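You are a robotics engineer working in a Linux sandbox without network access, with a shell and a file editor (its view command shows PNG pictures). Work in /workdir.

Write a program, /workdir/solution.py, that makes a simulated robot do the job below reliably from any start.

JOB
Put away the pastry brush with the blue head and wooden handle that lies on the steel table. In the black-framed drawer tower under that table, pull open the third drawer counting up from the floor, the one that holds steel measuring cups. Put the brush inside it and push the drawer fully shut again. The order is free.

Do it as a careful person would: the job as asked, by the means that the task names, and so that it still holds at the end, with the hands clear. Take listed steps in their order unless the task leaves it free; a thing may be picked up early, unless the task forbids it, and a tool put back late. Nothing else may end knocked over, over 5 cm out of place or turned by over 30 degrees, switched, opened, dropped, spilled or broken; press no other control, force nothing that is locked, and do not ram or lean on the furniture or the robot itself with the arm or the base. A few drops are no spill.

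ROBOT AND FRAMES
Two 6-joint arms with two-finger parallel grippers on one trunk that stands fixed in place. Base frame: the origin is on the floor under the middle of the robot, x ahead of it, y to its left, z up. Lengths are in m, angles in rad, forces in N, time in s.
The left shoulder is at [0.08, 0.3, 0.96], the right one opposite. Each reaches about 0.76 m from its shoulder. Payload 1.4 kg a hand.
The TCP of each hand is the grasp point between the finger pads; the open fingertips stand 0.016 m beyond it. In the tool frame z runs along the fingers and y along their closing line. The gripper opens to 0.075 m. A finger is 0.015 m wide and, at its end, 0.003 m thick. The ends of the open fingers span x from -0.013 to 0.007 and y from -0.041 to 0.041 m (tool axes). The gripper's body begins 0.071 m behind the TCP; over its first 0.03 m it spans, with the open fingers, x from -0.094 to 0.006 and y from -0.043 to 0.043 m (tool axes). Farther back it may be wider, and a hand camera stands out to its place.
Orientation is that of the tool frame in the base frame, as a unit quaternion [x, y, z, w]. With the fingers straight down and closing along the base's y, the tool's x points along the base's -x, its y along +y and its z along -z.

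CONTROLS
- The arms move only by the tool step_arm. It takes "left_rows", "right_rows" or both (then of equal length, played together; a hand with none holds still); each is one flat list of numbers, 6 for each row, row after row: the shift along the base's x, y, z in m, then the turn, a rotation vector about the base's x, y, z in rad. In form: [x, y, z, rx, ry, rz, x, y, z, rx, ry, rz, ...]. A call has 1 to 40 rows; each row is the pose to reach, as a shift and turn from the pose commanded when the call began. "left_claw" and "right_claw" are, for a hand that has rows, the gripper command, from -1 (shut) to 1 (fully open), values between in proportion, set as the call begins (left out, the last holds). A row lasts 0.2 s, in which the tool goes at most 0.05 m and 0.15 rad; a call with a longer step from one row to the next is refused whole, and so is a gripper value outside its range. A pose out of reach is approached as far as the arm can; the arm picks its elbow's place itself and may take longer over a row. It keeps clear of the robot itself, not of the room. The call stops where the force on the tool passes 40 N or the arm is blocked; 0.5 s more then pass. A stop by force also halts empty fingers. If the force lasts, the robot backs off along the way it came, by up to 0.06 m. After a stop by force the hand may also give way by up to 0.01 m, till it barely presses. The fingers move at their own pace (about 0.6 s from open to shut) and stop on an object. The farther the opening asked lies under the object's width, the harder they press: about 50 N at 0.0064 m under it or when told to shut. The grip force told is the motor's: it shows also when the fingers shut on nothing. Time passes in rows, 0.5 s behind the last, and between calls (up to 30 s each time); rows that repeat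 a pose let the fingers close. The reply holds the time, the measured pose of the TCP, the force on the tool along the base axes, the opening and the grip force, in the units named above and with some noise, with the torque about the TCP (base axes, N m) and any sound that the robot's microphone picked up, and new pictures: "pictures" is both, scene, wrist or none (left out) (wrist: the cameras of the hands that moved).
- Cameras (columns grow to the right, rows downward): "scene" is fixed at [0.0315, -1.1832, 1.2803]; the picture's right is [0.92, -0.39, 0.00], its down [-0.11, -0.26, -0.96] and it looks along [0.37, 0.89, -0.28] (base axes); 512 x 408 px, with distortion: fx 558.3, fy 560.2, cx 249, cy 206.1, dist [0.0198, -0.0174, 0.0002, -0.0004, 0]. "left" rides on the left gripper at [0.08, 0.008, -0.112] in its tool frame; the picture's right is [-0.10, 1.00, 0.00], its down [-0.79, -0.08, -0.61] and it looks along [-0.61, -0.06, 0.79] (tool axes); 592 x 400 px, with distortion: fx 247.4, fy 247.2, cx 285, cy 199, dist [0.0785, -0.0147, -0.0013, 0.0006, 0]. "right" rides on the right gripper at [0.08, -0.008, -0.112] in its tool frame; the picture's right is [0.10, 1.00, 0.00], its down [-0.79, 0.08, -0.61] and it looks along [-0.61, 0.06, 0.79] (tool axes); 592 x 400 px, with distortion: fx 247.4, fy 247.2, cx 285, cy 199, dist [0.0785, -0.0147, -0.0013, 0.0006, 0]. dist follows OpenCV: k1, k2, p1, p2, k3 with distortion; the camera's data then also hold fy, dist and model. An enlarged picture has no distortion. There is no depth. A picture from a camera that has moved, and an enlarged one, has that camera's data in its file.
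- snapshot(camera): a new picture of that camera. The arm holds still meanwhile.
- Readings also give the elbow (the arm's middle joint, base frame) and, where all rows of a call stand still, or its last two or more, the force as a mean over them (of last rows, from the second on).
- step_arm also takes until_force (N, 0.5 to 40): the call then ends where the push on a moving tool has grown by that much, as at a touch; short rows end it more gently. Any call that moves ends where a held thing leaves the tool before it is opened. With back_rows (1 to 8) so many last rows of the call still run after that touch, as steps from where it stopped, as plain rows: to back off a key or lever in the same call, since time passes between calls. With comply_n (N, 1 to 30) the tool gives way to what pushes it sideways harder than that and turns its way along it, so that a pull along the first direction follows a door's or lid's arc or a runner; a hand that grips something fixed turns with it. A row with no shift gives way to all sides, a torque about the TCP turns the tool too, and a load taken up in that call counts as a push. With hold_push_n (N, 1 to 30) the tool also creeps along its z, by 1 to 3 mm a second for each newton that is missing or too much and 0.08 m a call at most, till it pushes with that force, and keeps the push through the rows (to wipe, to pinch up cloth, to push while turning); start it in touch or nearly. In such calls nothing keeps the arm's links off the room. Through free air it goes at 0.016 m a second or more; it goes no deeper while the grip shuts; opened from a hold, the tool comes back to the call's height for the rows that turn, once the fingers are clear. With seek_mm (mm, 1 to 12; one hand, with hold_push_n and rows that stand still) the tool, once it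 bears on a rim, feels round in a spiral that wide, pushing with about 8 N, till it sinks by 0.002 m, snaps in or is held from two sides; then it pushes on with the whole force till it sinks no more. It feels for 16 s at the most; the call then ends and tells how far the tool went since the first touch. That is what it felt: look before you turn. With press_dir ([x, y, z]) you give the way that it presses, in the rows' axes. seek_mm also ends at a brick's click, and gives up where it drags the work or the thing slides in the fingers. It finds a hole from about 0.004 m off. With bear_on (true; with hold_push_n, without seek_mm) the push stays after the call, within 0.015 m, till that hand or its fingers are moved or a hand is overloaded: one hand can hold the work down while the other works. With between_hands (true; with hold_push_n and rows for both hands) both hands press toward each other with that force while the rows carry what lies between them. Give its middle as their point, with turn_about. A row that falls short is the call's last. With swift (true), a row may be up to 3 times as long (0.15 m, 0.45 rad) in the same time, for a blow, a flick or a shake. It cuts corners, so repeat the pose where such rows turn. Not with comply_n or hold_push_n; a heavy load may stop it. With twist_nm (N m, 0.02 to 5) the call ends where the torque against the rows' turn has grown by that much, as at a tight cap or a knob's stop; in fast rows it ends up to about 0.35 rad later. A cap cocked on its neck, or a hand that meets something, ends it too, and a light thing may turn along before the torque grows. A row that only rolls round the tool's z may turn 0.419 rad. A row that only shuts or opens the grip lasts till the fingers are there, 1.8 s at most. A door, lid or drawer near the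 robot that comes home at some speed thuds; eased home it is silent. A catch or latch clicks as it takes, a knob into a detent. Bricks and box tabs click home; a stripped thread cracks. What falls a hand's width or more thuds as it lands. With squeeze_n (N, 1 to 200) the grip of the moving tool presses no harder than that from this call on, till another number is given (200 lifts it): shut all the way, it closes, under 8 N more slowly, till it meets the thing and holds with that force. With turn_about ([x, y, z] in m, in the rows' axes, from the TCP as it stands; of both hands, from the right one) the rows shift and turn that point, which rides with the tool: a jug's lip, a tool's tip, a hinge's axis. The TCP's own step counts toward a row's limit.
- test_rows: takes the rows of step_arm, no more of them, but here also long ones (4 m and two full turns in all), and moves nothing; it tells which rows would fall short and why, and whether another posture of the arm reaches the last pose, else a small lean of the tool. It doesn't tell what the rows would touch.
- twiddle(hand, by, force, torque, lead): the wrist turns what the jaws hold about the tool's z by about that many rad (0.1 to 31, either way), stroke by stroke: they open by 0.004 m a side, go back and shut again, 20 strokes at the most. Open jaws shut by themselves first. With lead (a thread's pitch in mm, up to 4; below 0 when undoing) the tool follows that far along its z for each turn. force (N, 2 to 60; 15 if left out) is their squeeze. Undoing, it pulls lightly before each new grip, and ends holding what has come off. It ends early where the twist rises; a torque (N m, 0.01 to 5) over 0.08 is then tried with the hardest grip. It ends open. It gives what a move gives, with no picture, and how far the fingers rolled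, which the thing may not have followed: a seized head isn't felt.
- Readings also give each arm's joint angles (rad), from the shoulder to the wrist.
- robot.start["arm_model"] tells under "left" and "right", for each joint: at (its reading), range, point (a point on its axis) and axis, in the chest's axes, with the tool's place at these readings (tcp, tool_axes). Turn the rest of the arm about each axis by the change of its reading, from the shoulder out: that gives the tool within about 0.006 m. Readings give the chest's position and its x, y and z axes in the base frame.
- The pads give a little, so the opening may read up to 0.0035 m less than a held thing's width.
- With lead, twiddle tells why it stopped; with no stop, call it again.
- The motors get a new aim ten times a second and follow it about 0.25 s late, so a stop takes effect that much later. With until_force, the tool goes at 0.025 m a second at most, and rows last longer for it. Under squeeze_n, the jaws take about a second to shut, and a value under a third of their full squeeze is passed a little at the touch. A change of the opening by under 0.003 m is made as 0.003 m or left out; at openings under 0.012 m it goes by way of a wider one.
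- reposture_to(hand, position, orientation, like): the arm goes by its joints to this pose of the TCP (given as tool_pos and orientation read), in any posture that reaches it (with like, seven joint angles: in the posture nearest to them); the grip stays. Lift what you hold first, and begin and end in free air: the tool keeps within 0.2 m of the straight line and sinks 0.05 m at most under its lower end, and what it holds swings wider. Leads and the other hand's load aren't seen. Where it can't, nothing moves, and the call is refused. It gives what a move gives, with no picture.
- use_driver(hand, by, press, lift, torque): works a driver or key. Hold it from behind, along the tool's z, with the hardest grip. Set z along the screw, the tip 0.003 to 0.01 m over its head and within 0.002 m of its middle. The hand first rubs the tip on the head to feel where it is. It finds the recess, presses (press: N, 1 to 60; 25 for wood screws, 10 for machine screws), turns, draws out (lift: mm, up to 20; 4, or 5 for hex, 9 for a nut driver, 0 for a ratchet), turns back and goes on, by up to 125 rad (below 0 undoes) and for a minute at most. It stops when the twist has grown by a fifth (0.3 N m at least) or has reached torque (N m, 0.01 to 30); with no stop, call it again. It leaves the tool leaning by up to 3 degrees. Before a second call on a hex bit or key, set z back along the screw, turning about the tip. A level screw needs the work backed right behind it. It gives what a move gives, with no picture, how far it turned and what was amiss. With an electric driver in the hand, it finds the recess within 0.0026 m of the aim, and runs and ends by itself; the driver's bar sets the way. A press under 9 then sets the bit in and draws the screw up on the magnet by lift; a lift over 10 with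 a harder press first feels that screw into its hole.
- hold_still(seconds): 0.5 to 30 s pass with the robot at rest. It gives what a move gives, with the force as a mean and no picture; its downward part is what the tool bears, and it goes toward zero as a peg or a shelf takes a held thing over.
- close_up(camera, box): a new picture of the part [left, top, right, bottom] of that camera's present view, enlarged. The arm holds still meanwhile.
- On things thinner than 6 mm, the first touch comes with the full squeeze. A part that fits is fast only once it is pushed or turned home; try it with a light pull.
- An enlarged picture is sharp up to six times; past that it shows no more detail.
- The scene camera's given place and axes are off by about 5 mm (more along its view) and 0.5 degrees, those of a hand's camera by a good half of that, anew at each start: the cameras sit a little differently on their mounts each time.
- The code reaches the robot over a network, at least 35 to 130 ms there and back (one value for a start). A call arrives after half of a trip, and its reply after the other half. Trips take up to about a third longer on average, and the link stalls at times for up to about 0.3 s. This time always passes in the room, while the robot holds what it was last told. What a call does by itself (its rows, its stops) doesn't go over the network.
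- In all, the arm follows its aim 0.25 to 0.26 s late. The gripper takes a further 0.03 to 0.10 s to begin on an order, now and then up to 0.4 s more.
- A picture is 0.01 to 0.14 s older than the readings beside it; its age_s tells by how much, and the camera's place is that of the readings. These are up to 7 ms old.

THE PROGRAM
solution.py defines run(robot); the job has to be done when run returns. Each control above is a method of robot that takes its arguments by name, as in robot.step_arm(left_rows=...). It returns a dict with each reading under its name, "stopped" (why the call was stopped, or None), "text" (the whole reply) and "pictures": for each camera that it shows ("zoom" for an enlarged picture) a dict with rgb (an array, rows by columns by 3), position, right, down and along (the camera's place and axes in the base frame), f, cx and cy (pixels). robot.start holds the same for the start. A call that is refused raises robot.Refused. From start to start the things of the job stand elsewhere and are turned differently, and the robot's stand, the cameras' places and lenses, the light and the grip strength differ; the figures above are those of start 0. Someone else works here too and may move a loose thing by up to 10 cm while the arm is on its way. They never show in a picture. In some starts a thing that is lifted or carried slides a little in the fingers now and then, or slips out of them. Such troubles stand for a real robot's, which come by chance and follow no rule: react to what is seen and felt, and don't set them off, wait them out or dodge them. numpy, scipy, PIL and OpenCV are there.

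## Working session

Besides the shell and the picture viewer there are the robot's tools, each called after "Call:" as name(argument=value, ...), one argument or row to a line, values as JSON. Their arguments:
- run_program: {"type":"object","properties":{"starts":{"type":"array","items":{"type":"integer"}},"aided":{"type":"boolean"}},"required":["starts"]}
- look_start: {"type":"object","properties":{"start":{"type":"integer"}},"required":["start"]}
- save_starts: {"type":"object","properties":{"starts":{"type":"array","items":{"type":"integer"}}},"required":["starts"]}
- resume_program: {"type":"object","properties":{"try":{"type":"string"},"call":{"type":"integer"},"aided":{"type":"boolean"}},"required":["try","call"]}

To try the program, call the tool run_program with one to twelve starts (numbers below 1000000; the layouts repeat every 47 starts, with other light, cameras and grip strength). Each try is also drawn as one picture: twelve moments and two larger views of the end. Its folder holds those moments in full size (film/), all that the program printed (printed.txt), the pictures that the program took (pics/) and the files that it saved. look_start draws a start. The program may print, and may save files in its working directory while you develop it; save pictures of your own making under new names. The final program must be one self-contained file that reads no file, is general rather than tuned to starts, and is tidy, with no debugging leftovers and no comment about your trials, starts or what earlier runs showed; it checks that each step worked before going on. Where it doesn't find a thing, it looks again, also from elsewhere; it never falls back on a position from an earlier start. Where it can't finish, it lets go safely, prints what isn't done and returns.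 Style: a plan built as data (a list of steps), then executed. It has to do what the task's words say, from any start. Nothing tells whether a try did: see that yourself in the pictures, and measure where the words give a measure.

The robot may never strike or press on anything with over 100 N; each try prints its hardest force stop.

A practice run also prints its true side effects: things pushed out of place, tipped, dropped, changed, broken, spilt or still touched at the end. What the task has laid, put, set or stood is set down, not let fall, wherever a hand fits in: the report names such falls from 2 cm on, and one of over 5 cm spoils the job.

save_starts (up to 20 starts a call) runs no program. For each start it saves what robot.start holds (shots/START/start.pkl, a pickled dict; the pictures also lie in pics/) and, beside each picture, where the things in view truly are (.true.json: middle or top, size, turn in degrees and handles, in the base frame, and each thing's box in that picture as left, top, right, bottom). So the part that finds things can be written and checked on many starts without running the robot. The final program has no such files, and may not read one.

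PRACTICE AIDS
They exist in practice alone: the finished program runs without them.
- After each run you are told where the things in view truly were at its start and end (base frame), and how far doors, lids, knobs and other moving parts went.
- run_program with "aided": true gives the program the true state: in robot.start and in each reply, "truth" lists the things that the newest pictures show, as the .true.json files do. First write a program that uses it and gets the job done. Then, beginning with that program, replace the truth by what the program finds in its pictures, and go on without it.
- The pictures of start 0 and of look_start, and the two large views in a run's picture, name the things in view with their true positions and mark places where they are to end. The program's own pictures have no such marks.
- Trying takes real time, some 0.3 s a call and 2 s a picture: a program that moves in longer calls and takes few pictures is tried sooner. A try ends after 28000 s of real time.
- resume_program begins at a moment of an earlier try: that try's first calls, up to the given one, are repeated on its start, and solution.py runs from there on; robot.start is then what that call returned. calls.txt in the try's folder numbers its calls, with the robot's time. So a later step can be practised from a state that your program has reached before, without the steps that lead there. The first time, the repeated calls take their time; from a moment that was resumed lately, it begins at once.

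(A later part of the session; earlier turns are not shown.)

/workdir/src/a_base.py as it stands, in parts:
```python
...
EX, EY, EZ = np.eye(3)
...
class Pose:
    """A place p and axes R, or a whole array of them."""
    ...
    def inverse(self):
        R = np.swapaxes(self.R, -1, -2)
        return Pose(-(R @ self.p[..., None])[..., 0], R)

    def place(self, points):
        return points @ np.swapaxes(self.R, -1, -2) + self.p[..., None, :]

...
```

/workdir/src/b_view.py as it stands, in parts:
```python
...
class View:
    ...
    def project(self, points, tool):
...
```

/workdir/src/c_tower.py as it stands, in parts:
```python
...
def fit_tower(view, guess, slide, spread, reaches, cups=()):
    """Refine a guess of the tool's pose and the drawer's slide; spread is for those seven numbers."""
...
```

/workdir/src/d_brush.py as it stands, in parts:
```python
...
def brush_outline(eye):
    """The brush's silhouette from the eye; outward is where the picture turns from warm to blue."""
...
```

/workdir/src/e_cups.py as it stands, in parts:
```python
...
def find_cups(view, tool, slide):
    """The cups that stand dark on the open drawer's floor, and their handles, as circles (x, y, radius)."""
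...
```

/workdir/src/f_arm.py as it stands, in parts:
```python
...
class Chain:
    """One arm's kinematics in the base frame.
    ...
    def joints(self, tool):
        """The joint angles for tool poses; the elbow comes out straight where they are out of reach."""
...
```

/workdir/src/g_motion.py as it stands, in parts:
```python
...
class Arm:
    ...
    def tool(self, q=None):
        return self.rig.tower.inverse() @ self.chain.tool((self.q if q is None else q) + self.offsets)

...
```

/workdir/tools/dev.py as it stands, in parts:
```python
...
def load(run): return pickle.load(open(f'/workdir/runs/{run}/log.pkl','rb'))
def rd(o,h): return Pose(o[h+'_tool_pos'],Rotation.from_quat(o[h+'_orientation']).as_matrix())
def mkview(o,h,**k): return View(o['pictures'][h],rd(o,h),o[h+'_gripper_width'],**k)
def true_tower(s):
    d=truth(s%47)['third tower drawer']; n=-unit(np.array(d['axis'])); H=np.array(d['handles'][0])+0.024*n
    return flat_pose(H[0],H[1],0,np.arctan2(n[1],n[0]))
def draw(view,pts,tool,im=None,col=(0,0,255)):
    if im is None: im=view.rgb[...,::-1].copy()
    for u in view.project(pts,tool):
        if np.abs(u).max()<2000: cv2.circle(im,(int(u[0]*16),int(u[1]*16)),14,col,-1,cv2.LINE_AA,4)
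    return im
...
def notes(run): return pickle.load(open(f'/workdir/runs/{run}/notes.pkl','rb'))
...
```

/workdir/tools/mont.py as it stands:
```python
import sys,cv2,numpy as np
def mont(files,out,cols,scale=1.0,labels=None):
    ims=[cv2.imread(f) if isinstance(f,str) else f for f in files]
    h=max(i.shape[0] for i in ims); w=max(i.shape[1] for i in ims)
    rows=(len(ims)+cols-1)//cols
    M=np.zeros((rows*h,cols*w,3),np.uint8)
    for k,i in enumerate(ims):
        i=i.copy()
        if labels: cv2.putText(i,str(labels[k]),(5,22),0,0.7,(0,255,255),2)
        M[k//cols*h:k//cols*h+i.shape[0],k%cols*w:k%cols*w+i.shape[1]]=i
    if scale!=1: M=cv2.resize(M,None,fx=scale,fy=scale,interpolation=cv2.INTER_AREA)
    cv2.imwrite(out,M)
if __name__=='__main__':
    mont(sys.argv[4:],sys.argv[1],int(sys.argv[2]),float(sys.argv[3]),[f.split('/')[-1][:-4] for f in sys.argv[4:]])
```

```bash
cd /workdir/tools; cat > held.py <<'EOF'
from dev import *
import os
def collect():
    out=[]
    for d in sorted(glob.glob('/workdir/runs/01[3-9]*')+glob.glob('/workdir/runs/0[2-9]*')):
        r=d.split('/')[-1]
        if not os.path.exists(d+'/notes.pkl'): continue
        L=load(r); N=notes(r)
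        sl=lambda o,h:{'pictures':{h:o['pictures'][h]},**{a:b for a,b in o.items() if a.startswith(h) or a=='truth'}}
        ins=[n for n in N if n['tag']=='tower' and n.get('fslide',0)>0.2 and n['share']>=0.7]
        for n in [n for n in N if n['tag'] in('held',)][:5]:
            c=[m for m in N if m['tag']=='close' and m['i']<n['i']][-1]; h=c['hand']
            j=next(j for j in range(c['i'],n['i']) if L[j][1].get(h+'_claw')==-1)
            ch=Chain(L[0][2],h); tool=Pose(*c['tower']).inverse()@ch.tool(ch.joints(rd(L[j][2],h))+c['off'])
            g=Pose(*c['pose']).inverse()@tool
            tw=[m for m in N if m['tag']=='tower' and m['i']==n['i']]
            out.append((r,n,sl(L[n['i']][2],h),(g.p,g.R),tw[0] if tw else None,(ins[0],sl(L[ins[0]['i']][2],ins[0]['hand']))))
    return out
def held():
    if not os.path.exists('held.pkl'): pickle.dump(collect(),open('held.pkl','wb'))
    return pickle.load(open('held.pkl','rb'))
RE=[14,10,8,6,4,3,2]
def true_grips():
    """grip as the truth and the tower fit (with cups) give it; None if there is no tower fit"""
    out=[]
    for r,n,o,g,tw,(ni,oi) in held():
        s=int(r.split('start')[1]); TT=true_tower(s); tg=None
        b=[t for t in o['truth'] if t['name']=='pastry brush']; d=[t['now'] for t in o['truth'] if t['name']=='third tower drawer']
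        v=mkview(o,n['hand'])
        if tw and b and d:
            vi=mkview(oi,ni['hand']); sp=np.r_[[0.01]*3,[0.04]*3,0.01]; f1=fit_tower(vi,Pose(*ni['tool']),ni['slide'],sp,RE)
            cups=np.vstack(find_cups(vi,f1.tool,f1.slide)); sp[6]=1e-4
            f=fit_tower(v,Pose(*tw['tool']),f1.slide,sp,RE,cups)
            tg=(f.tool,(TT.inverse()@Pose(b[0]['centre'])).p+(d[0]-f.slide)*EX,b[0]['tilt'])
        out.append((r,n,v,Pose(*g),tg))
    return out
if __name__=='__main__':
    ims=[];lab=[]
    for r,n,v,g,tg in true_grips():
        im=draw(v,brush_outline((g@v.mount).p)[0],g); ims.append(im[40:330,180:420]); lab.append(f"{r[1:3]}/{r[9:]}:{n['i']}")
        if tg:
            B=tg[0]@g.inverse(); print(r,n['i'],g.p,'err in brush axes',(B.place(np.array([[0,0,0.0055]]))[0]-tg[1])@B.R*1000,'tilt est %.1f true %s'%(np.degrees(np.arccos(B.R[2,2])),tg[2]))
    mont(ims,'/workdir/view/a.png',9,0.8,lab)
EOF
python held.py
```

```text
013_start47 46 [-0.078 -0.001  0.02 ] err in brush axes [-2.302  2.783 -2.118] tilt est 5.1 true 7
013_start51 63 [-0.078 -0.001  0.021] err in brush axes [-0.603  1.698 -2.763] tilt est 7.1 true 9
013_start52 54 [0.083 0.003 0.022] err in brush axes [-19.326  -9.172 -11.571] tilt est 80.3 true 79
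013_start80 108 [-0.08   0.001  0.017] err in brush axes [ 1.301  0.181 -2.451] tilt est 8.4 true 10
014_start52 68 [0.081 0.002 0.023] err in brush axes [-14.99   -0.639  -5.837] tilt est 5.9 true 6
014_start52 70 [0.081 0.002 0.023] err in brush axes [-15.473  -4.076  -5.729] tilt est 5.9 true 6
014_start54 78 [0.083 0.    0.018] err in brush axes [-0.421  0.886 10.684] tilt est 3.6 true 8
014_start72 78 [-0.079 -0.003  0.016] err in brush axes [29.392  2.262 -3.896] tilt est 24.5 true 24
014_start82 79 [0.084 0.    0.016] err in brush axes [-17.293  -2.28   -5.901] tilt est 8.9 true 8
015_start119 85 [-0.08  -0.001  0.02 ] err in brush axes [ 5.135  3.301 -2.506] tilt est 18.6 true 20
015_start50 74 [ 0.081 -0.004  0.018] err in brush axes [-2.281 -2.996 -4.319] tilt est 8.7 true 8
015_start50 76 [ 0.081 -0.004  0.018] err in brush axes [-2.909 -3.191 -3.937] tilt est 9.3 true 9
015_start67 60 [-0.08  0.    0.02] err in brush axes [-1.334  0.88  -3.6  ] tilt est 6.7 true 8
015_start74 74 [0.081 0.001 0.022] err in brush axes [-3.624  1.747 -3.799] tilt est 8.1 true 8
015_start74 76 [0.081 0.001 0.022] err in brush axes [-4.151  0.887 -3.307] tilt est 10.4 true 11
015_start74 78 [0.081 0.001 0.022] err in brush axes [-2.956  1.365 -3.669] tilt est 6.5 true 7
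015_start74 80 [0.081 0.001 0.022] err in brush axes [-2.45   0.26  -4.387] tilt est 8.6 true 9
015_start77 83 [-0.078 -0.     0.015] err in brush axes [-3.953  4.229 -0.517] tilt est 7.3 true 8
015_start77 85 [-0.078 -0.     0.015] err in brush axes [-3.646  4.91  -0.891] tilt est 7.1 true 8
015_start77 87 [-0.078 -0.     0.015] err in brush axes [-3.824  3.773 -0.482] tilt est 7.2 true 8
015_start77 89 [-0.078 -0.     0.015] err in brush axes [-4.446  3.709 -0.31 ] tilt est 7.1 true 8
015_start81 77 [0.081 0.001 0.02 ] err in brush axes [-17.012  -2.281  -5.864] tilt est 7.1 true 7
015_start81 79 [0.081 0.001 0.02 ] err in brush axes [-14.772  -3.287  -4.58 ] tilt est 8.2 true 8
015_start81 81 [0.081 0.001 0.02 ] err in brush axes [-18.774  -0.676  -5.504] tilt est 7.2 true 7
015_start81 83 [0.081 0.001 0.02 ] err in brush axes [-18.158  -1.232  -5.297] tilt est 5.4 true 5
```

View /workdir/view/a.png

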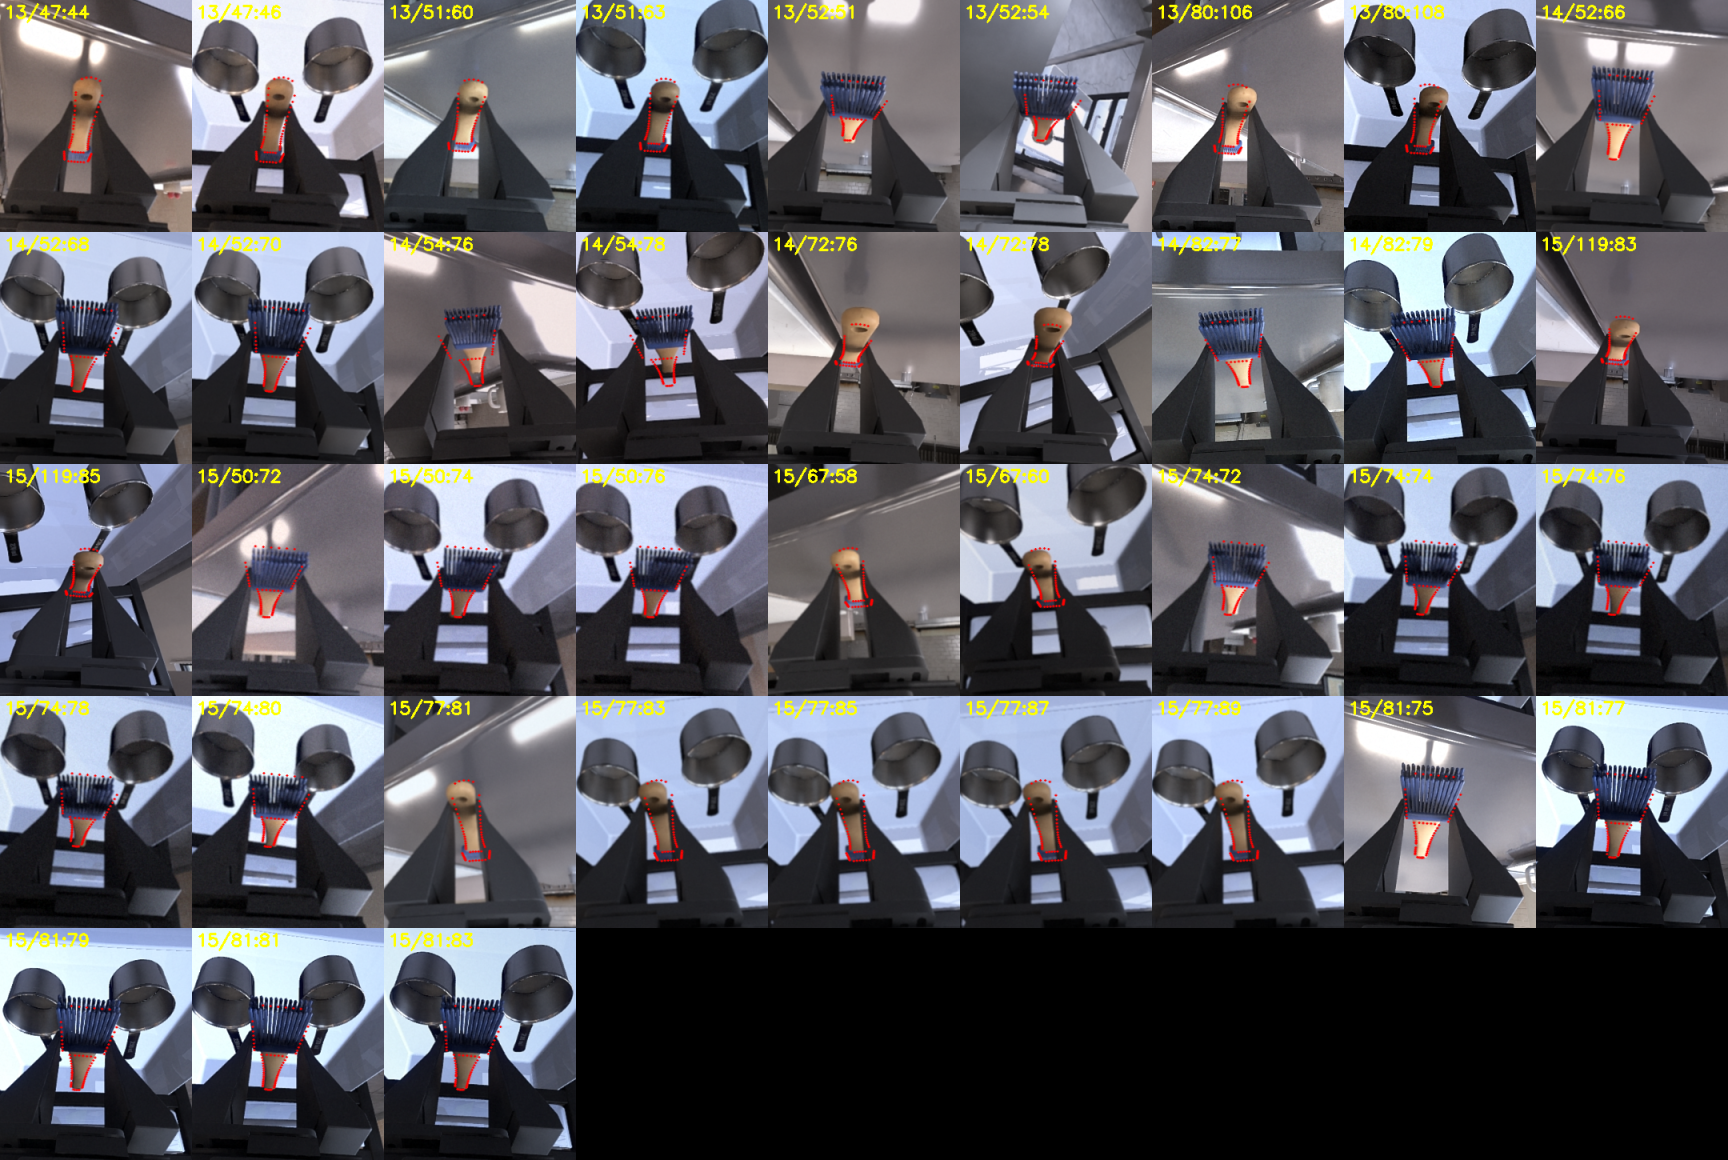

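```bash
cd /workdir/tools; cat > /tmp/q.py <<'EOF'
from dev import *
for r,lo,hi in (('014_start72',68,84),('014_start82',69,84),('015_start81',67,80),('015_start74',64,76),('014_start54',68,80)):
    L=load(r); print(r)
    for i in range(lo,hi):
        n,k,o=L[i]; h='left' if 'left_rows' in k else 'right'
        b=[t for t in o.get('truth',[]) if t['name']=='pastry brush']
        s=''
        if b:
            c=rd(o,h).inverse()@Pose(b[0]['centre']); s=f"true {np.array(b[0]['centre'])} yaw {b[0]['yaw']} tilt {b[0]['tilt']} in tool {c.p*1000}"
        print(' ',i,'t%.1f'%o['t'],len(k[h+'_rows'])//6,'P' if 'pictures' in k else ' ','w%.4f'%o[h+'_gripper_width'],o[h+'_grip_force'],np.array(o[h+'_tool_pos']),s,o.get('sound',''))
EOF
PYTHONPATH=. python /tmp/q.py
```

```text
Traceback (most recent call last):
  File "/tmp/q.py", line 1, in <module>
    from dev import *
  File "/workdir/tools/dev.py", line 3, in <module>
    for f in sorted(glob.glob('/workdir/src/*.py')): exec(compile(open(f).read(),f,'exec'),globals())
                                                     ~~~~^^^^^^^^^^^^^^^^^^^^^^^^^^^^^^^^^^^^^^^^^^^^
  File "/workdir/src/a_base.py", line 13, in <module>
    import cv2
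ModuleNotFoundError: No module named 'cv2'
```

```bash
cd /workdir/tools; echo $PYTHONPATH; cp /tmp/q.py q.py; python q.py
```

```text
014_start72
  68 t162.5 5   w0.0411 0.0 [ 0.646 -0.47   0.936] true [ 0.68  -0.507  0.906] yaw -52.0 tilt 0 in tool [-14.435   4.403  56.457] 
  69 t164.1 5   w0.0411 0.1 [ 0.644 -0.471  0.935] true [ 0.68  -0.507  0.906] yaw -52.0 tilt 0 in tool [-15.432   6.084  56.032] 
  70 t165.4 4   w0.0411 0.1 [ 0.645 -0.472  0.939] true [ 0.68  -0.507  0.906] yaw -52.0 tilt 0 in tool [-11.762   5.456  57.769] 
  71 t167.0 5   w0.0411 0.0 [ 0.644 -0.469  0.942] true [ 0.68  -0.507  0.906] yaw -52.0 tilt 0 in tool [-11.258   4.634  62.177] 
  72 t168.6 5   w0.0411 0.0 [ 0.645 -0.47   0.945] true [ 0.68  -0.507  0.906] yaw -52.0 tilt 0 in tool [-8.139  4.72  63.452] 
  73 t172.2 15   w0.0408 0.0 [ 0.649 -0.474  0.916] true [ 0.68  -0.507  0.906] yaw -52.0 tilt 0 in tool [-25.132   3.826  38.494] 
  74 t173.7 3   w0.0156 50.1 [ 0.651 -0.474  0.916] true [ 0.68  -0.508  0.906] yaw -51.0 tilt 0 in tool [-25.246   2.33   38.337] 
  75 t177.1 14   w0.0156 49.6 [ 0.625 -0.465  0.968] true [ 0.652 -0.503  0.956] yaw -52.0 tilt 2 in tool [-25.584  -1.179  40.962] 
  76 t177.9 1 P w0.0156 50.4 [ 0.625 -0.465  0.968] true [ 0.652 -0.503  0.956] yaw -52.0 tilt 2 in tool [-25.64   -1.24   41.018] 
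  77 t186.7 30   w0.0156 49.7 [ 0.627 -0.12   0.663] true [ 0.667 -0.137  0.647] yaw -29.0 tilt 24 in tool [-25.015   1.858  39.134] 
  78 t187.4 1 P w0.0156 50.2 [ 0.627 -0.12   0.663] true [ 0.667 -0.137  0.647] yaw -29.0 tilt 24 in tool [-24.915   1.656  39.228] 
  79 t189.9 7   w0.0156 50.1 [ 0.636 -0.118  0.673] true [ 0.676 -0.135  0.656] yaw -29.0 tilt 24 in tool [-24.646   0.514  40.016] 
  80 t191.2 4   w0.0156 49.8 [ 0.632 -0.12   0.669] true [ 0.672 -0.137  0.652] yaw -29.0 tilt 24 in tool [-23.957   0.272  40.208] 
  81 t192.8 5   w0.0156 49.8 [ 0.632 -0.12   0.669] true [ 0.671 -0.137  0.652] yaw -30.0 tilt 24 in tool [-23.64    0.481  39.572] 
  82 t194.6 5   w0.0156 50.4 [ 0.632 -0.12   0.67 ] true [ 0.671 -0.137  0.652] yaw -30.0 tilt 24 in tool [-23.802  -0.424  40.057] 
  83 t196.1 5   w0.0156 49.5 [ 0.631 -0.117  0.669] true [ 0.672 -0.136  0.652] yaw -29.0 tilt 24 in tool [-26.523  -0.837  40.953] 
014_start82
  69 t175.2 5   w0.0598 0.2 [0.576 0.111 0.944] true [0.656 0.117 0.906] yaw -170.0 tilt 0 in tool [-45.978 -12.358  75.15 ] 
  70 t176.0 1 P w0.0598 0.1 [0.576 0.111 0.944] true [0.656 0.117 0.906] yaw -170.0 tilt 0 in tool [-45.978 -12.358  75.15 ] 
  71 t177.9 6   w0.0598 0.0 [0.589 0.111 0.935] true [0.656 0.117 0.906] yaw -170.0 tilt 0 in tool [-38.707  -9.918  61.339] 
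  72 t179.3 4   w0.0598 0.2 [0.585 0.111 0.931] true [0.656 0.117 0.906] yaw -170.0 tilt 0 in tool [-45.786 -10.551  59.06 ] 
  73 t180.7 4   w0.0598 0.2 [0.586 0.112 0.935] true [0.656 0.117 0.906] yaw -170.0 tilt 0 in tool [-42.337 -11.164  62.853] 
  74 t183.5 11   w0.0598 0.2 [0.592 0.109 0.915] true [0.656 0.117 0.906] yaw -170.0 tilt 0 in tool [-48.553  -7.809  42.334] 
  75 t184.9 3   w0.0349 53.2 [0.592 0.108 0.914] true [0.657 0.117 0.906] yaw -170.0 tilt 0 in tool [-49.595  -7.259  42.661] 
  76 t188.4 14   w0.0349 52.5 [0.565 0.118 0.969] true [0.63  0.128 0.959] yaw -170.0 tilt 1 in tool [-49.627  -5.737  43.376] 
  77 t189.2 1 P w0.0349 53.3 [0.565 0.118 0.969] true [0.63  0.128 0.959] yaw -170.0 tilt 1 in tool [-49.595  -5.638  43.472] 
  78 t197.6 25   w0.0349 52.5 [0.506 0.073 0.677] true [0.569 0.076 0.659] yaw -176.0 tilt 8 in tool [-49.109  -6.829  42.673] 
  79 t198.4 1 P w0.0349 53.0 [0.506 0.073 0.677] true [0.569 0.076 0.659] yaw -176.0 tilt 8 in tool [-49.097  -6.927  42.664] 
  80 t200.4 5   w0.0349 53.0 [0.498 0.071 0.676] true [0.561 0.078 0.657] yaw -175.0 tilt 9 in tool [-49.241  -3.634  44.239] 
  81 t202.1 5   w0.0349 52.8 [0.501 0.067 0.681] true [0.564 0.074 0.663] yaw -175.0 tilt 9 in tool [-49.054  -3.735  43.735] 
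  82 t203.5 4   w0.0349 52.8 [0.505 0.067 0.684] true [0.568 0.072 0.667] yaw -175.0 tilt 8 in tool [-48.441  -5.148  43.792] 
  83 t205.1 5   w0.0349 53.4 [0.501 0.068 0.682] true [0.564 0.074 0.664] yaw -175.0 tilt 8 in tool [-48.993  -4.646  43.625] 
015_start81
  67 t171.6 6   w0.0602 0.1 [ 0.489 -0.086  1.005] true [ 0.561 -0.076  0.906] yaw -169.0 tilt 0 in tool [ -8.085  -3.914 122.282] 
  68 t172.4 1 P w0.0602 0.1 [ 0.489 -0.086  1.005] true [ 0.561 -0.076  0.906] yaw -169.0 tilt 0 in tool [ -8.085  -3.914 122.282] 
  69 t175.1 9   w0.0602 0.0 [ 0.495 -0.086  0.949] true [ 0.561 -0.076  0.906] yaw -169.0 tilt 0 in tool [-33.681  -3.101  71.452] 
  70 t175.9 1 P w0.0602 0.1 [ 0.495 -0.086  0.949] true [ 0.561 -0.076  0.906] yaw -169.0 tilt 0 in tool [-33.734  -3.099  71.367] 
  71 t177.6 5   w0.0602 0.0 [ 0.498 -0.086  0.938] true [ 0.561 -0.076  0.906] yaw -169.0 tilt 0 in tool [-37.552  -3.51   60.903] 
  72 t179.8 8   w0.0602 0.1 [ 0.498 -0.085  0.922] true [ 0.561 -0.076  0.906] yaw -169.0 tilt 0 in tool [-45.816  -3.926  47.285] 
  73 t181.3 3   w0.0350 50.1 [ 0.499 -0.086  0.922] true [ 0.562 -0.078  0.906] yaw -168.0 tilt 0 in tool [-45.115  -4.848  47.259] 
  74 t184.5 13   w0.0350 50.2 [ 0.498 -0.086  0.978] true [ 0.56  -0.076  0.96 ] yaw -168.0 tilt 1 in tool [-44.695  -3.042  48.013] 
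  75 t185.3 1 P w0.0350 50.0 [ 0.498 -0.086  0.978] true [ 0.56  -0.076  0.96 ] yaw -168.0 tilt 1 in tool [-44.553  -2.927  48.189] 
  76 t195.3 23   w0.0350 50.3 [ 0.4   -0.021  0.684] true [ 0.466 -0.03   0.66 ] yaw -179.0 tilt 7 in tool [-49.311  -9.846  49.26 ] 
  77 t196.1 1 P w0.0350 50.4 [ 0.4   -0.022  0.683] true [ 0.465 -0.031  0.66 ] yaw -179.0 tilt 7 in tool [-49.22  -10.256  48.398] 
  78 t199.5 4   w0.0350 50.5 [ 0.4   -0.024  0.673] true [ 0.465 -0.033  0.648] yaw -180.0 tilt 8 in tool [-49.465  -9.865  48.76 ] 
  79 t200.3 1 P w0.0350 49.9 [ 0.4   -0.024  0.673] true [ 0.465 -0.033  0.648] yaw -180.0 tilt 8 in tool [-49.505  -9.859  48.668] 
015_start74
  64 t164.8 4   w0.0602 0.1 [ 0.494 -0.076  0.932] true [ 0.563 -0.039  0.906] yaw -158.0 tilt 0 in tool [-51.535  10.454  63.258] 
  65 t165.6 1 P w0.0602 0.1 [ 0.494 -0.076  0.932] true [ 0.563 -0.039  0.906] yaw -158.0 tilt 0 in tool [-51.564  10.548  63.277] 
  66 t167.4 6   w0.0602 0.0 [ 0.493 -0.077  0.922] true [ 0.563 -0.039  0.906] yaw -158.0 tilt 0 in tool [-58.71   10.911  54.592] 
  67 t168.8 4   w0.0602 0.1 [ 0.492 -0.076  0.921] true [ 0.563 -0.039  0.906] yaw -158.0 tilt 0 in tool [-61.006   9.889  53.629] 
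  68 t170.2 4   w0.0602 0.0 [ 0.494 -0.076  0.923] true [ 0.563 -0.039  0.906] yaw -158.0 tilt 0 in tool [-57.015  10.862  54.474] 
  69 t172.8 10   w0.0602 0.1 [ 0.494 -0.076  0.909] true [ 0.563 -0.039  0.906] yaw -158.0 tilt 0 in tool [-63.974  10.278  43.486] 
  70 t174.2 3   w0.0353 58.2 [ 0.495 -0.076  0.909] true [ 0.564 -0.039  0.906] yaw -156.0 tilt 0 in tool [-64.509  10.31   43.839] 
  71 t177.4 13   w0.0353 58.1 [ 0.493 -0.077  0.964] true [ 0.561 -0.04   0.958] yaw -156.0 tilt 1 in tool [-63.153  10.095  44.442] 
  72 t178.1 1 P w0.0353 57.9 [ 0.493 -0.077  0.964] true [ 0.561 -0.04   0.958] yaw -156.0 tilt 1 in tool [-63.021  10.13   44.48 ] 
  73 t188.2 29   w0.0353 58.3 [ 0.414 -0.044  0.675] true [ 0.487 -0.026  0.659] yaw -173.0 tilt 8 in tool [-60.653  12.912  45.537] 
  74 t188.9 1 P w0.0353 58.2 [ 0.414 -0.044  0.675] true [ 0.487 -0.026  0.659] yaw -173.0 tilt 8 in tool [-60.694  12.914  45.446] 
  75 t191.9 4   w0.0353 57.8 [ 0.405 -0.039  0.679] true [ 0.478 -0.028  0.657] yaw -176.0 tilt 11 in tool [-60.525  10.558  47.111] 
014_start54
  68 t177.4 9   w0.0597 0.0 [0.497 0.081 0.938] true [0.573 0.112 0.906] yaw -150.0 tilt 0 in tool [-50.881 -10.21   71.65 ] 
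  69 t178.8 4   w0.0597 0.0 [0.496 0.079 0.942] true [0.573 0.112 0.906] yaw -150.0 tilt 0 in tool [-50.406  -9.458  75.887] 
  70 t180.2 4   w0.0597 0.1 [0.497 0.08  0.944] true [0.573 0.112 0.906] yaw -150.0 tilt 0 in tool [-47.555 -10.282  76.246] 
  71 t181.0 1 P w0.0597 0.0 [0.497 0.08  0.944] true [0.573 0.112 0.906] yaw -150.0 tilt 0 in tool [-47.555 -10.282  76.246] 
  72 t182.6 5   w0.0597 0.1 [0.498 0.079 0.934] true [0.573 0.112 0.906] yaw -150.0 tilt 0 in tool [-53.079  -7.584  68.214] 
  73 t185.0 9   w0.0598 0.0 [0.5   0.076 0.915] true [0.573 0.112 0.906] yaw -150.0 tilt 0 in tool [-63.227  -5.105  51.867] 
  74 t186.6 3   w0.0356 52.3 [0.5   0.076 0.915] true [0.573 0.113 0.906] yaw -153.0 tilt 0 in tool [-63.68   -3.997  51.877] 
  75 t189.8 13   w0.0348 52.3 [0.49  0.08  0.974] true [0.563 0.119 0.95 ] yaw -151.0 tilt 5 in tool [-57.232  -1.364  64.151] 
  76 t190.6 1 P w0.0348 52.0 [0.49  0.079 0.974] true [0.563 0.119 0.95 ] yaw -151.0 tilt 5 in tool [-57.22   -1.277  64.262] 
  77 t199.8 28   w0.0348 52.4 [0.413 0.069 0.686] true [0.496 0.071 0.657] yaw -180.0 tilt 8 in tool [-57.455   1.851  66.345] 
  78 t200.6 1 P w0.0348 52.2 [0.413 0.069 0.686] true [0.496 0.071 0.657] yaw -180.0 tilt 8 in tool [-57.592   1.85   66.307] 
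  79 t202.6 5   w0.0348 52.0 [0.403 0.072 0.684] true [0.485 0.073 0.654] yaw 179.0 tilt 9 in tool [-57.066   2.461  66.264] 
```

```bash
cd /workdir/tools; for r in 014_start72 014_start82 015_start81 014_start52 015_start74; do echo $r; grep -n -E "^brush|pinch|close |touch|closed" ../runs/$r/printed.txt | tail -5; done; python notes.py 4 0.8 brush,close 014_start72:60:75 014_start82:64:75 015_start81:66:73 014_start52:55:65
```

```text
014_start72
36:brush [ 0.1168 -0.2613  0.8983] -7.732367312886596 ('true', array([ 0.1099, -0.2658,  0.906 ]), -8, 0)
37: pinch right station -0.075 pitch/skew/tilt [45.  0.  0.]
38:  close 59 0.89 0.2317484193778498 [ 1.4244 -3.4786  3.7629  0.1658 -0.2555 -0.5265]
39:  touch [-1.5297  3.7211  3.5878  1.3472  0.6629  0.5953] [1.4982 1.0418 3.9   ] elbow 0.49526195991017263
40:  closed 0.0156 0.017036363636363634
014_start82
33:brush [-0.0641  0.025   0.8991] -170.41130500956916 ('true', array([-0.0689,  0.0298,  0.906 ]), -170, 0)
34: pinch left station 0.078 pitch/skew/tilt [55.  0.  0.]
35:  close 61 0.92 0.3895740834460473 [3.1909 2.5455 1.7463 0.0672 0.1493 0.2499]
36:  touch [ 0.9909 -0.5317  3.6042 -0.2406 -0.0496  0.0414] [ 0.501  -0.2983  1.    ] elbow 0.7647196301474747
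37:  closed 0.0349 0.036
015_start81
34:brush [-0.0517 -0.0698  0.9015] -169.59738992850055 ('true', array([-0.0609, -0.0716,  0.906 ]), -170, 0)
35: pinch right station 0.078 pitch/skew/tilt [60.  0.  0.]
36:  close 47 0.71 0.278589822181814 [2.0868 0.9135 1.4723 0.1983 0.1055 0.1926]
37:  touch [-0.0369 -0.2244  0.1631 -0.0601 -0.065   0.1349] [2.5228 1.9712 6.2   ] elbow 1.4434978242086889
38:  closed 0.035 0.036
014_start52
29:brush [-0.0554 -0.1991  0.8951] -179.25573688672156 ('true', array([-0.0733, -0.1964,  0.906 ]), -180, 0)
30: pinch right station 0.078 pitch/skew/tilt [60.  0.  0.]
31:  close 61 0.92 0.3990173302892938 [1.771  1.2687 1.4951 0.0895 0.6659 0.1193]
32:  touch [-0.3196  0.0266 -2.5165 -0.0879  0.2897  0.0064] [1.9129 0.975  5.7   ] elbow 1.4561147421748877
33:  closed 0.0351 0.036
015_start74
33:brush [-0.0563 -0.0259  0.8939] -158.92709045841596 ('true', array([-0.0715, -0.0285,  0.906 ]), -159, 0)
34: pinch right station 0.078 pitch/skew/tilt [55.  0.  0.]
35:  close 50 0.76 0.31669324775084384 [-0.3046 -0.471   1.5117 -0.1046  0.6827 -0.0246]
36:  touch [-0.767  -0.4451 -1.6182 -0.179   0.4571 -0.0751] [2.1102 1.0802 4.8   ] elbow 1.490970124028985
37:  closed 0.0353 0.036
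```

View /workdir/view/a.png

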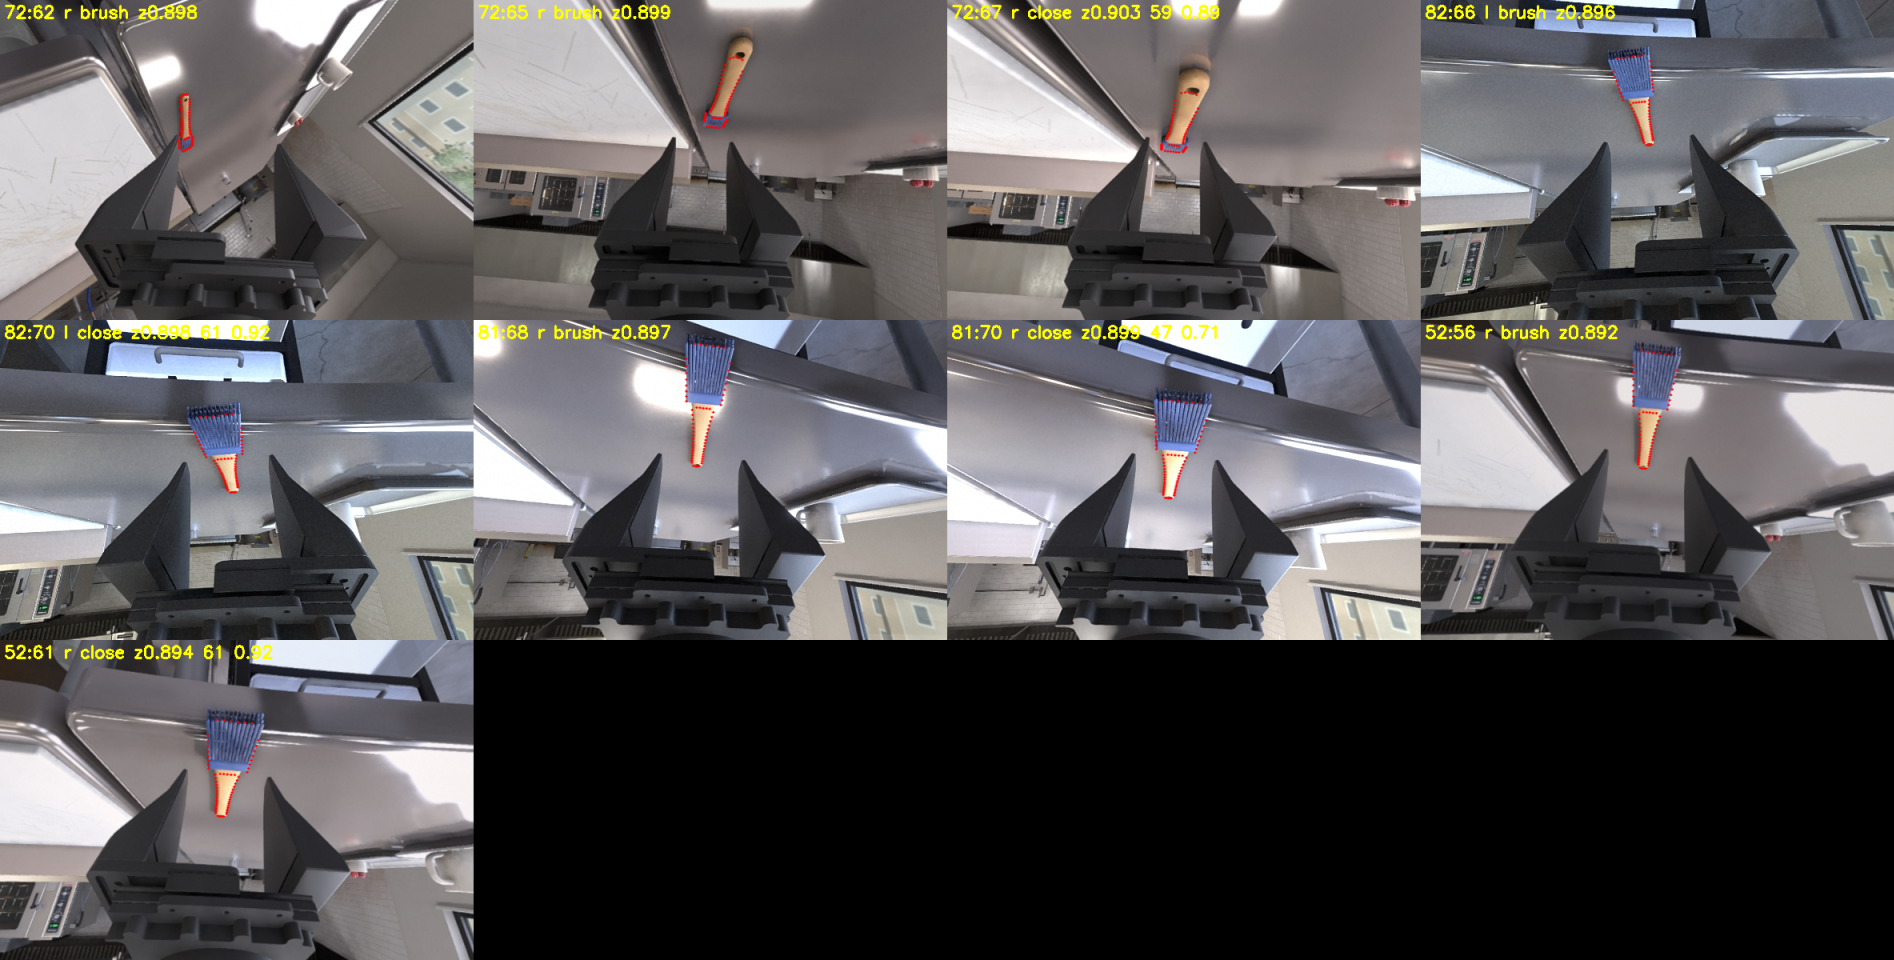

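```bash
cd /workdir/tools; cat > bviews.py <<'EOF'
from dev import *
import os
def bviews():
    if os.path.exists('bv.pkl'): return pickle.load(open('bv.pkl','rb'))
    out=[]
    for d in sorted(glob.glob('/workdir/runs/01[1-9]*')+glob.glob('/workdir/runs/0[2-9]*')):
        r=d.split('/')[-1]
        if not os.path.exists(d+'/notes.pkl'): continue
        L=load(r)
        for n in notes(r):
            if n['tag'] in('brush','close') and n['pose'] is not None:
                o=L[n['i']][2]; h=n['hand']
                out.append((r,n,{'pictures':{h:o['pictures'][h]},**{a:b for a,b in o.items() if a.startswith(h) or a=='truth'}}))
    pickle.dump(out,open('bv.pkl','wb')); return out
def zoomed(v,rel,size=300,pts=None,img=None):
    P=brush_outline((rel@v.mount).p)[0] if pts is None else pts; u=v.project(P,rel); c=(u.max(0)+u.min(0))/2; half=max((u.max(0)-u.min(0)).max()*0.68,25); k=size/2/half
    M=np.array([[k,0,size/2-k*c[0]],[0,k,size/2-k*c[1]]]); im=cv2.warpAffine(v.rgb[...,::-1].copy() if img is None else img,M,(size,size),flags=cv2.INTER_CUBIC)
    for p in u@M[:,:2].T+M[:,2]: cv2.circle(im,(int(p[0]*16),int(p[1]*16)),20,(0,0,255),-1,cv2.LINE_AA,4)
    return im
if __name__=='__main__':
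    V=bviews(); print(len(V)); ims=[];lab=[]
    for r,n,o in [x for x in V if x[1]['tag']=='close'][-18:]:
        v=mkview(o,n['hand']); rel=Pose(*n['pose']).inverse()@Pose(*n['tool']); ims.append(zoomed(v,rel,320)); lab.append(f"{r[1:3]}/{r[9:]}:{n['i']}")
    mont(ims,'/workdir/view/a.png',6,1,lab)
EOF
python bviews.py; python - <<'EOF'
import json,glob
f=sorted(glob.glob('/workdir/shots/0/pics/*.true.json'))[0]
print([t for t in json.load(open(f)) if 'brush' in t['name']] if isinstance(json.load(open(f)),list) else json.load(open(f)))
EOF
```

```text
195
{'time_s': 0.0, 'things': [{'name': 'third tower drawer', 'centre': [0.8, 0.086, 0.541], 'handles': [[0.599, 0.086, 0.59]], 'moves': 'slides', 'axis': [-1.0, 0.0, 0.0], 'now': 0.0, 'shut_open': [0.0, 0.27], 'box': [122, 178, 275, 220]}, {'name': 'pastry brush', 'centre': [0.577, -0.137, 0.906], 'size': [0.206, 0.036, 0.011], 'yaw': 14.0, 'tilt': 0, 'foot_top_z': [0.9, 0.911], 'handles': [[0.54, -0.147, 0.905]], 'box': [-30, 402, -10, 410]}, {'name': 'small tray', 'centre': [0.681, 0.435, 0.912], 'size': [0.235, 0.27, 0.024], 'yaw': -93.0, 'tilt': 0, 'foot_top_z': [0.9, 0.924], 'box': [408, 347, 601, 411]}, {'name': 'mug', 'centre': [0.741, 0.376, 0.948], 'size': [0.109, 0.07, 0.088], 'yaw': -90.0, 'tilt': 0, 'foot_top_z': [0.904, 0.992], 'handles': [[0.741, 0.329, 0.954]]}, {'name': 'glass jar', 'centre': [0.65, -0.38, 0.58], 'size': [0.084, 0.082, 0.13], 'yaw': -90.0, 'tilt': 0, 'foot_top_z': [0.515, 0.645], 'box': [1, 219, 42, 252]}]}
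```

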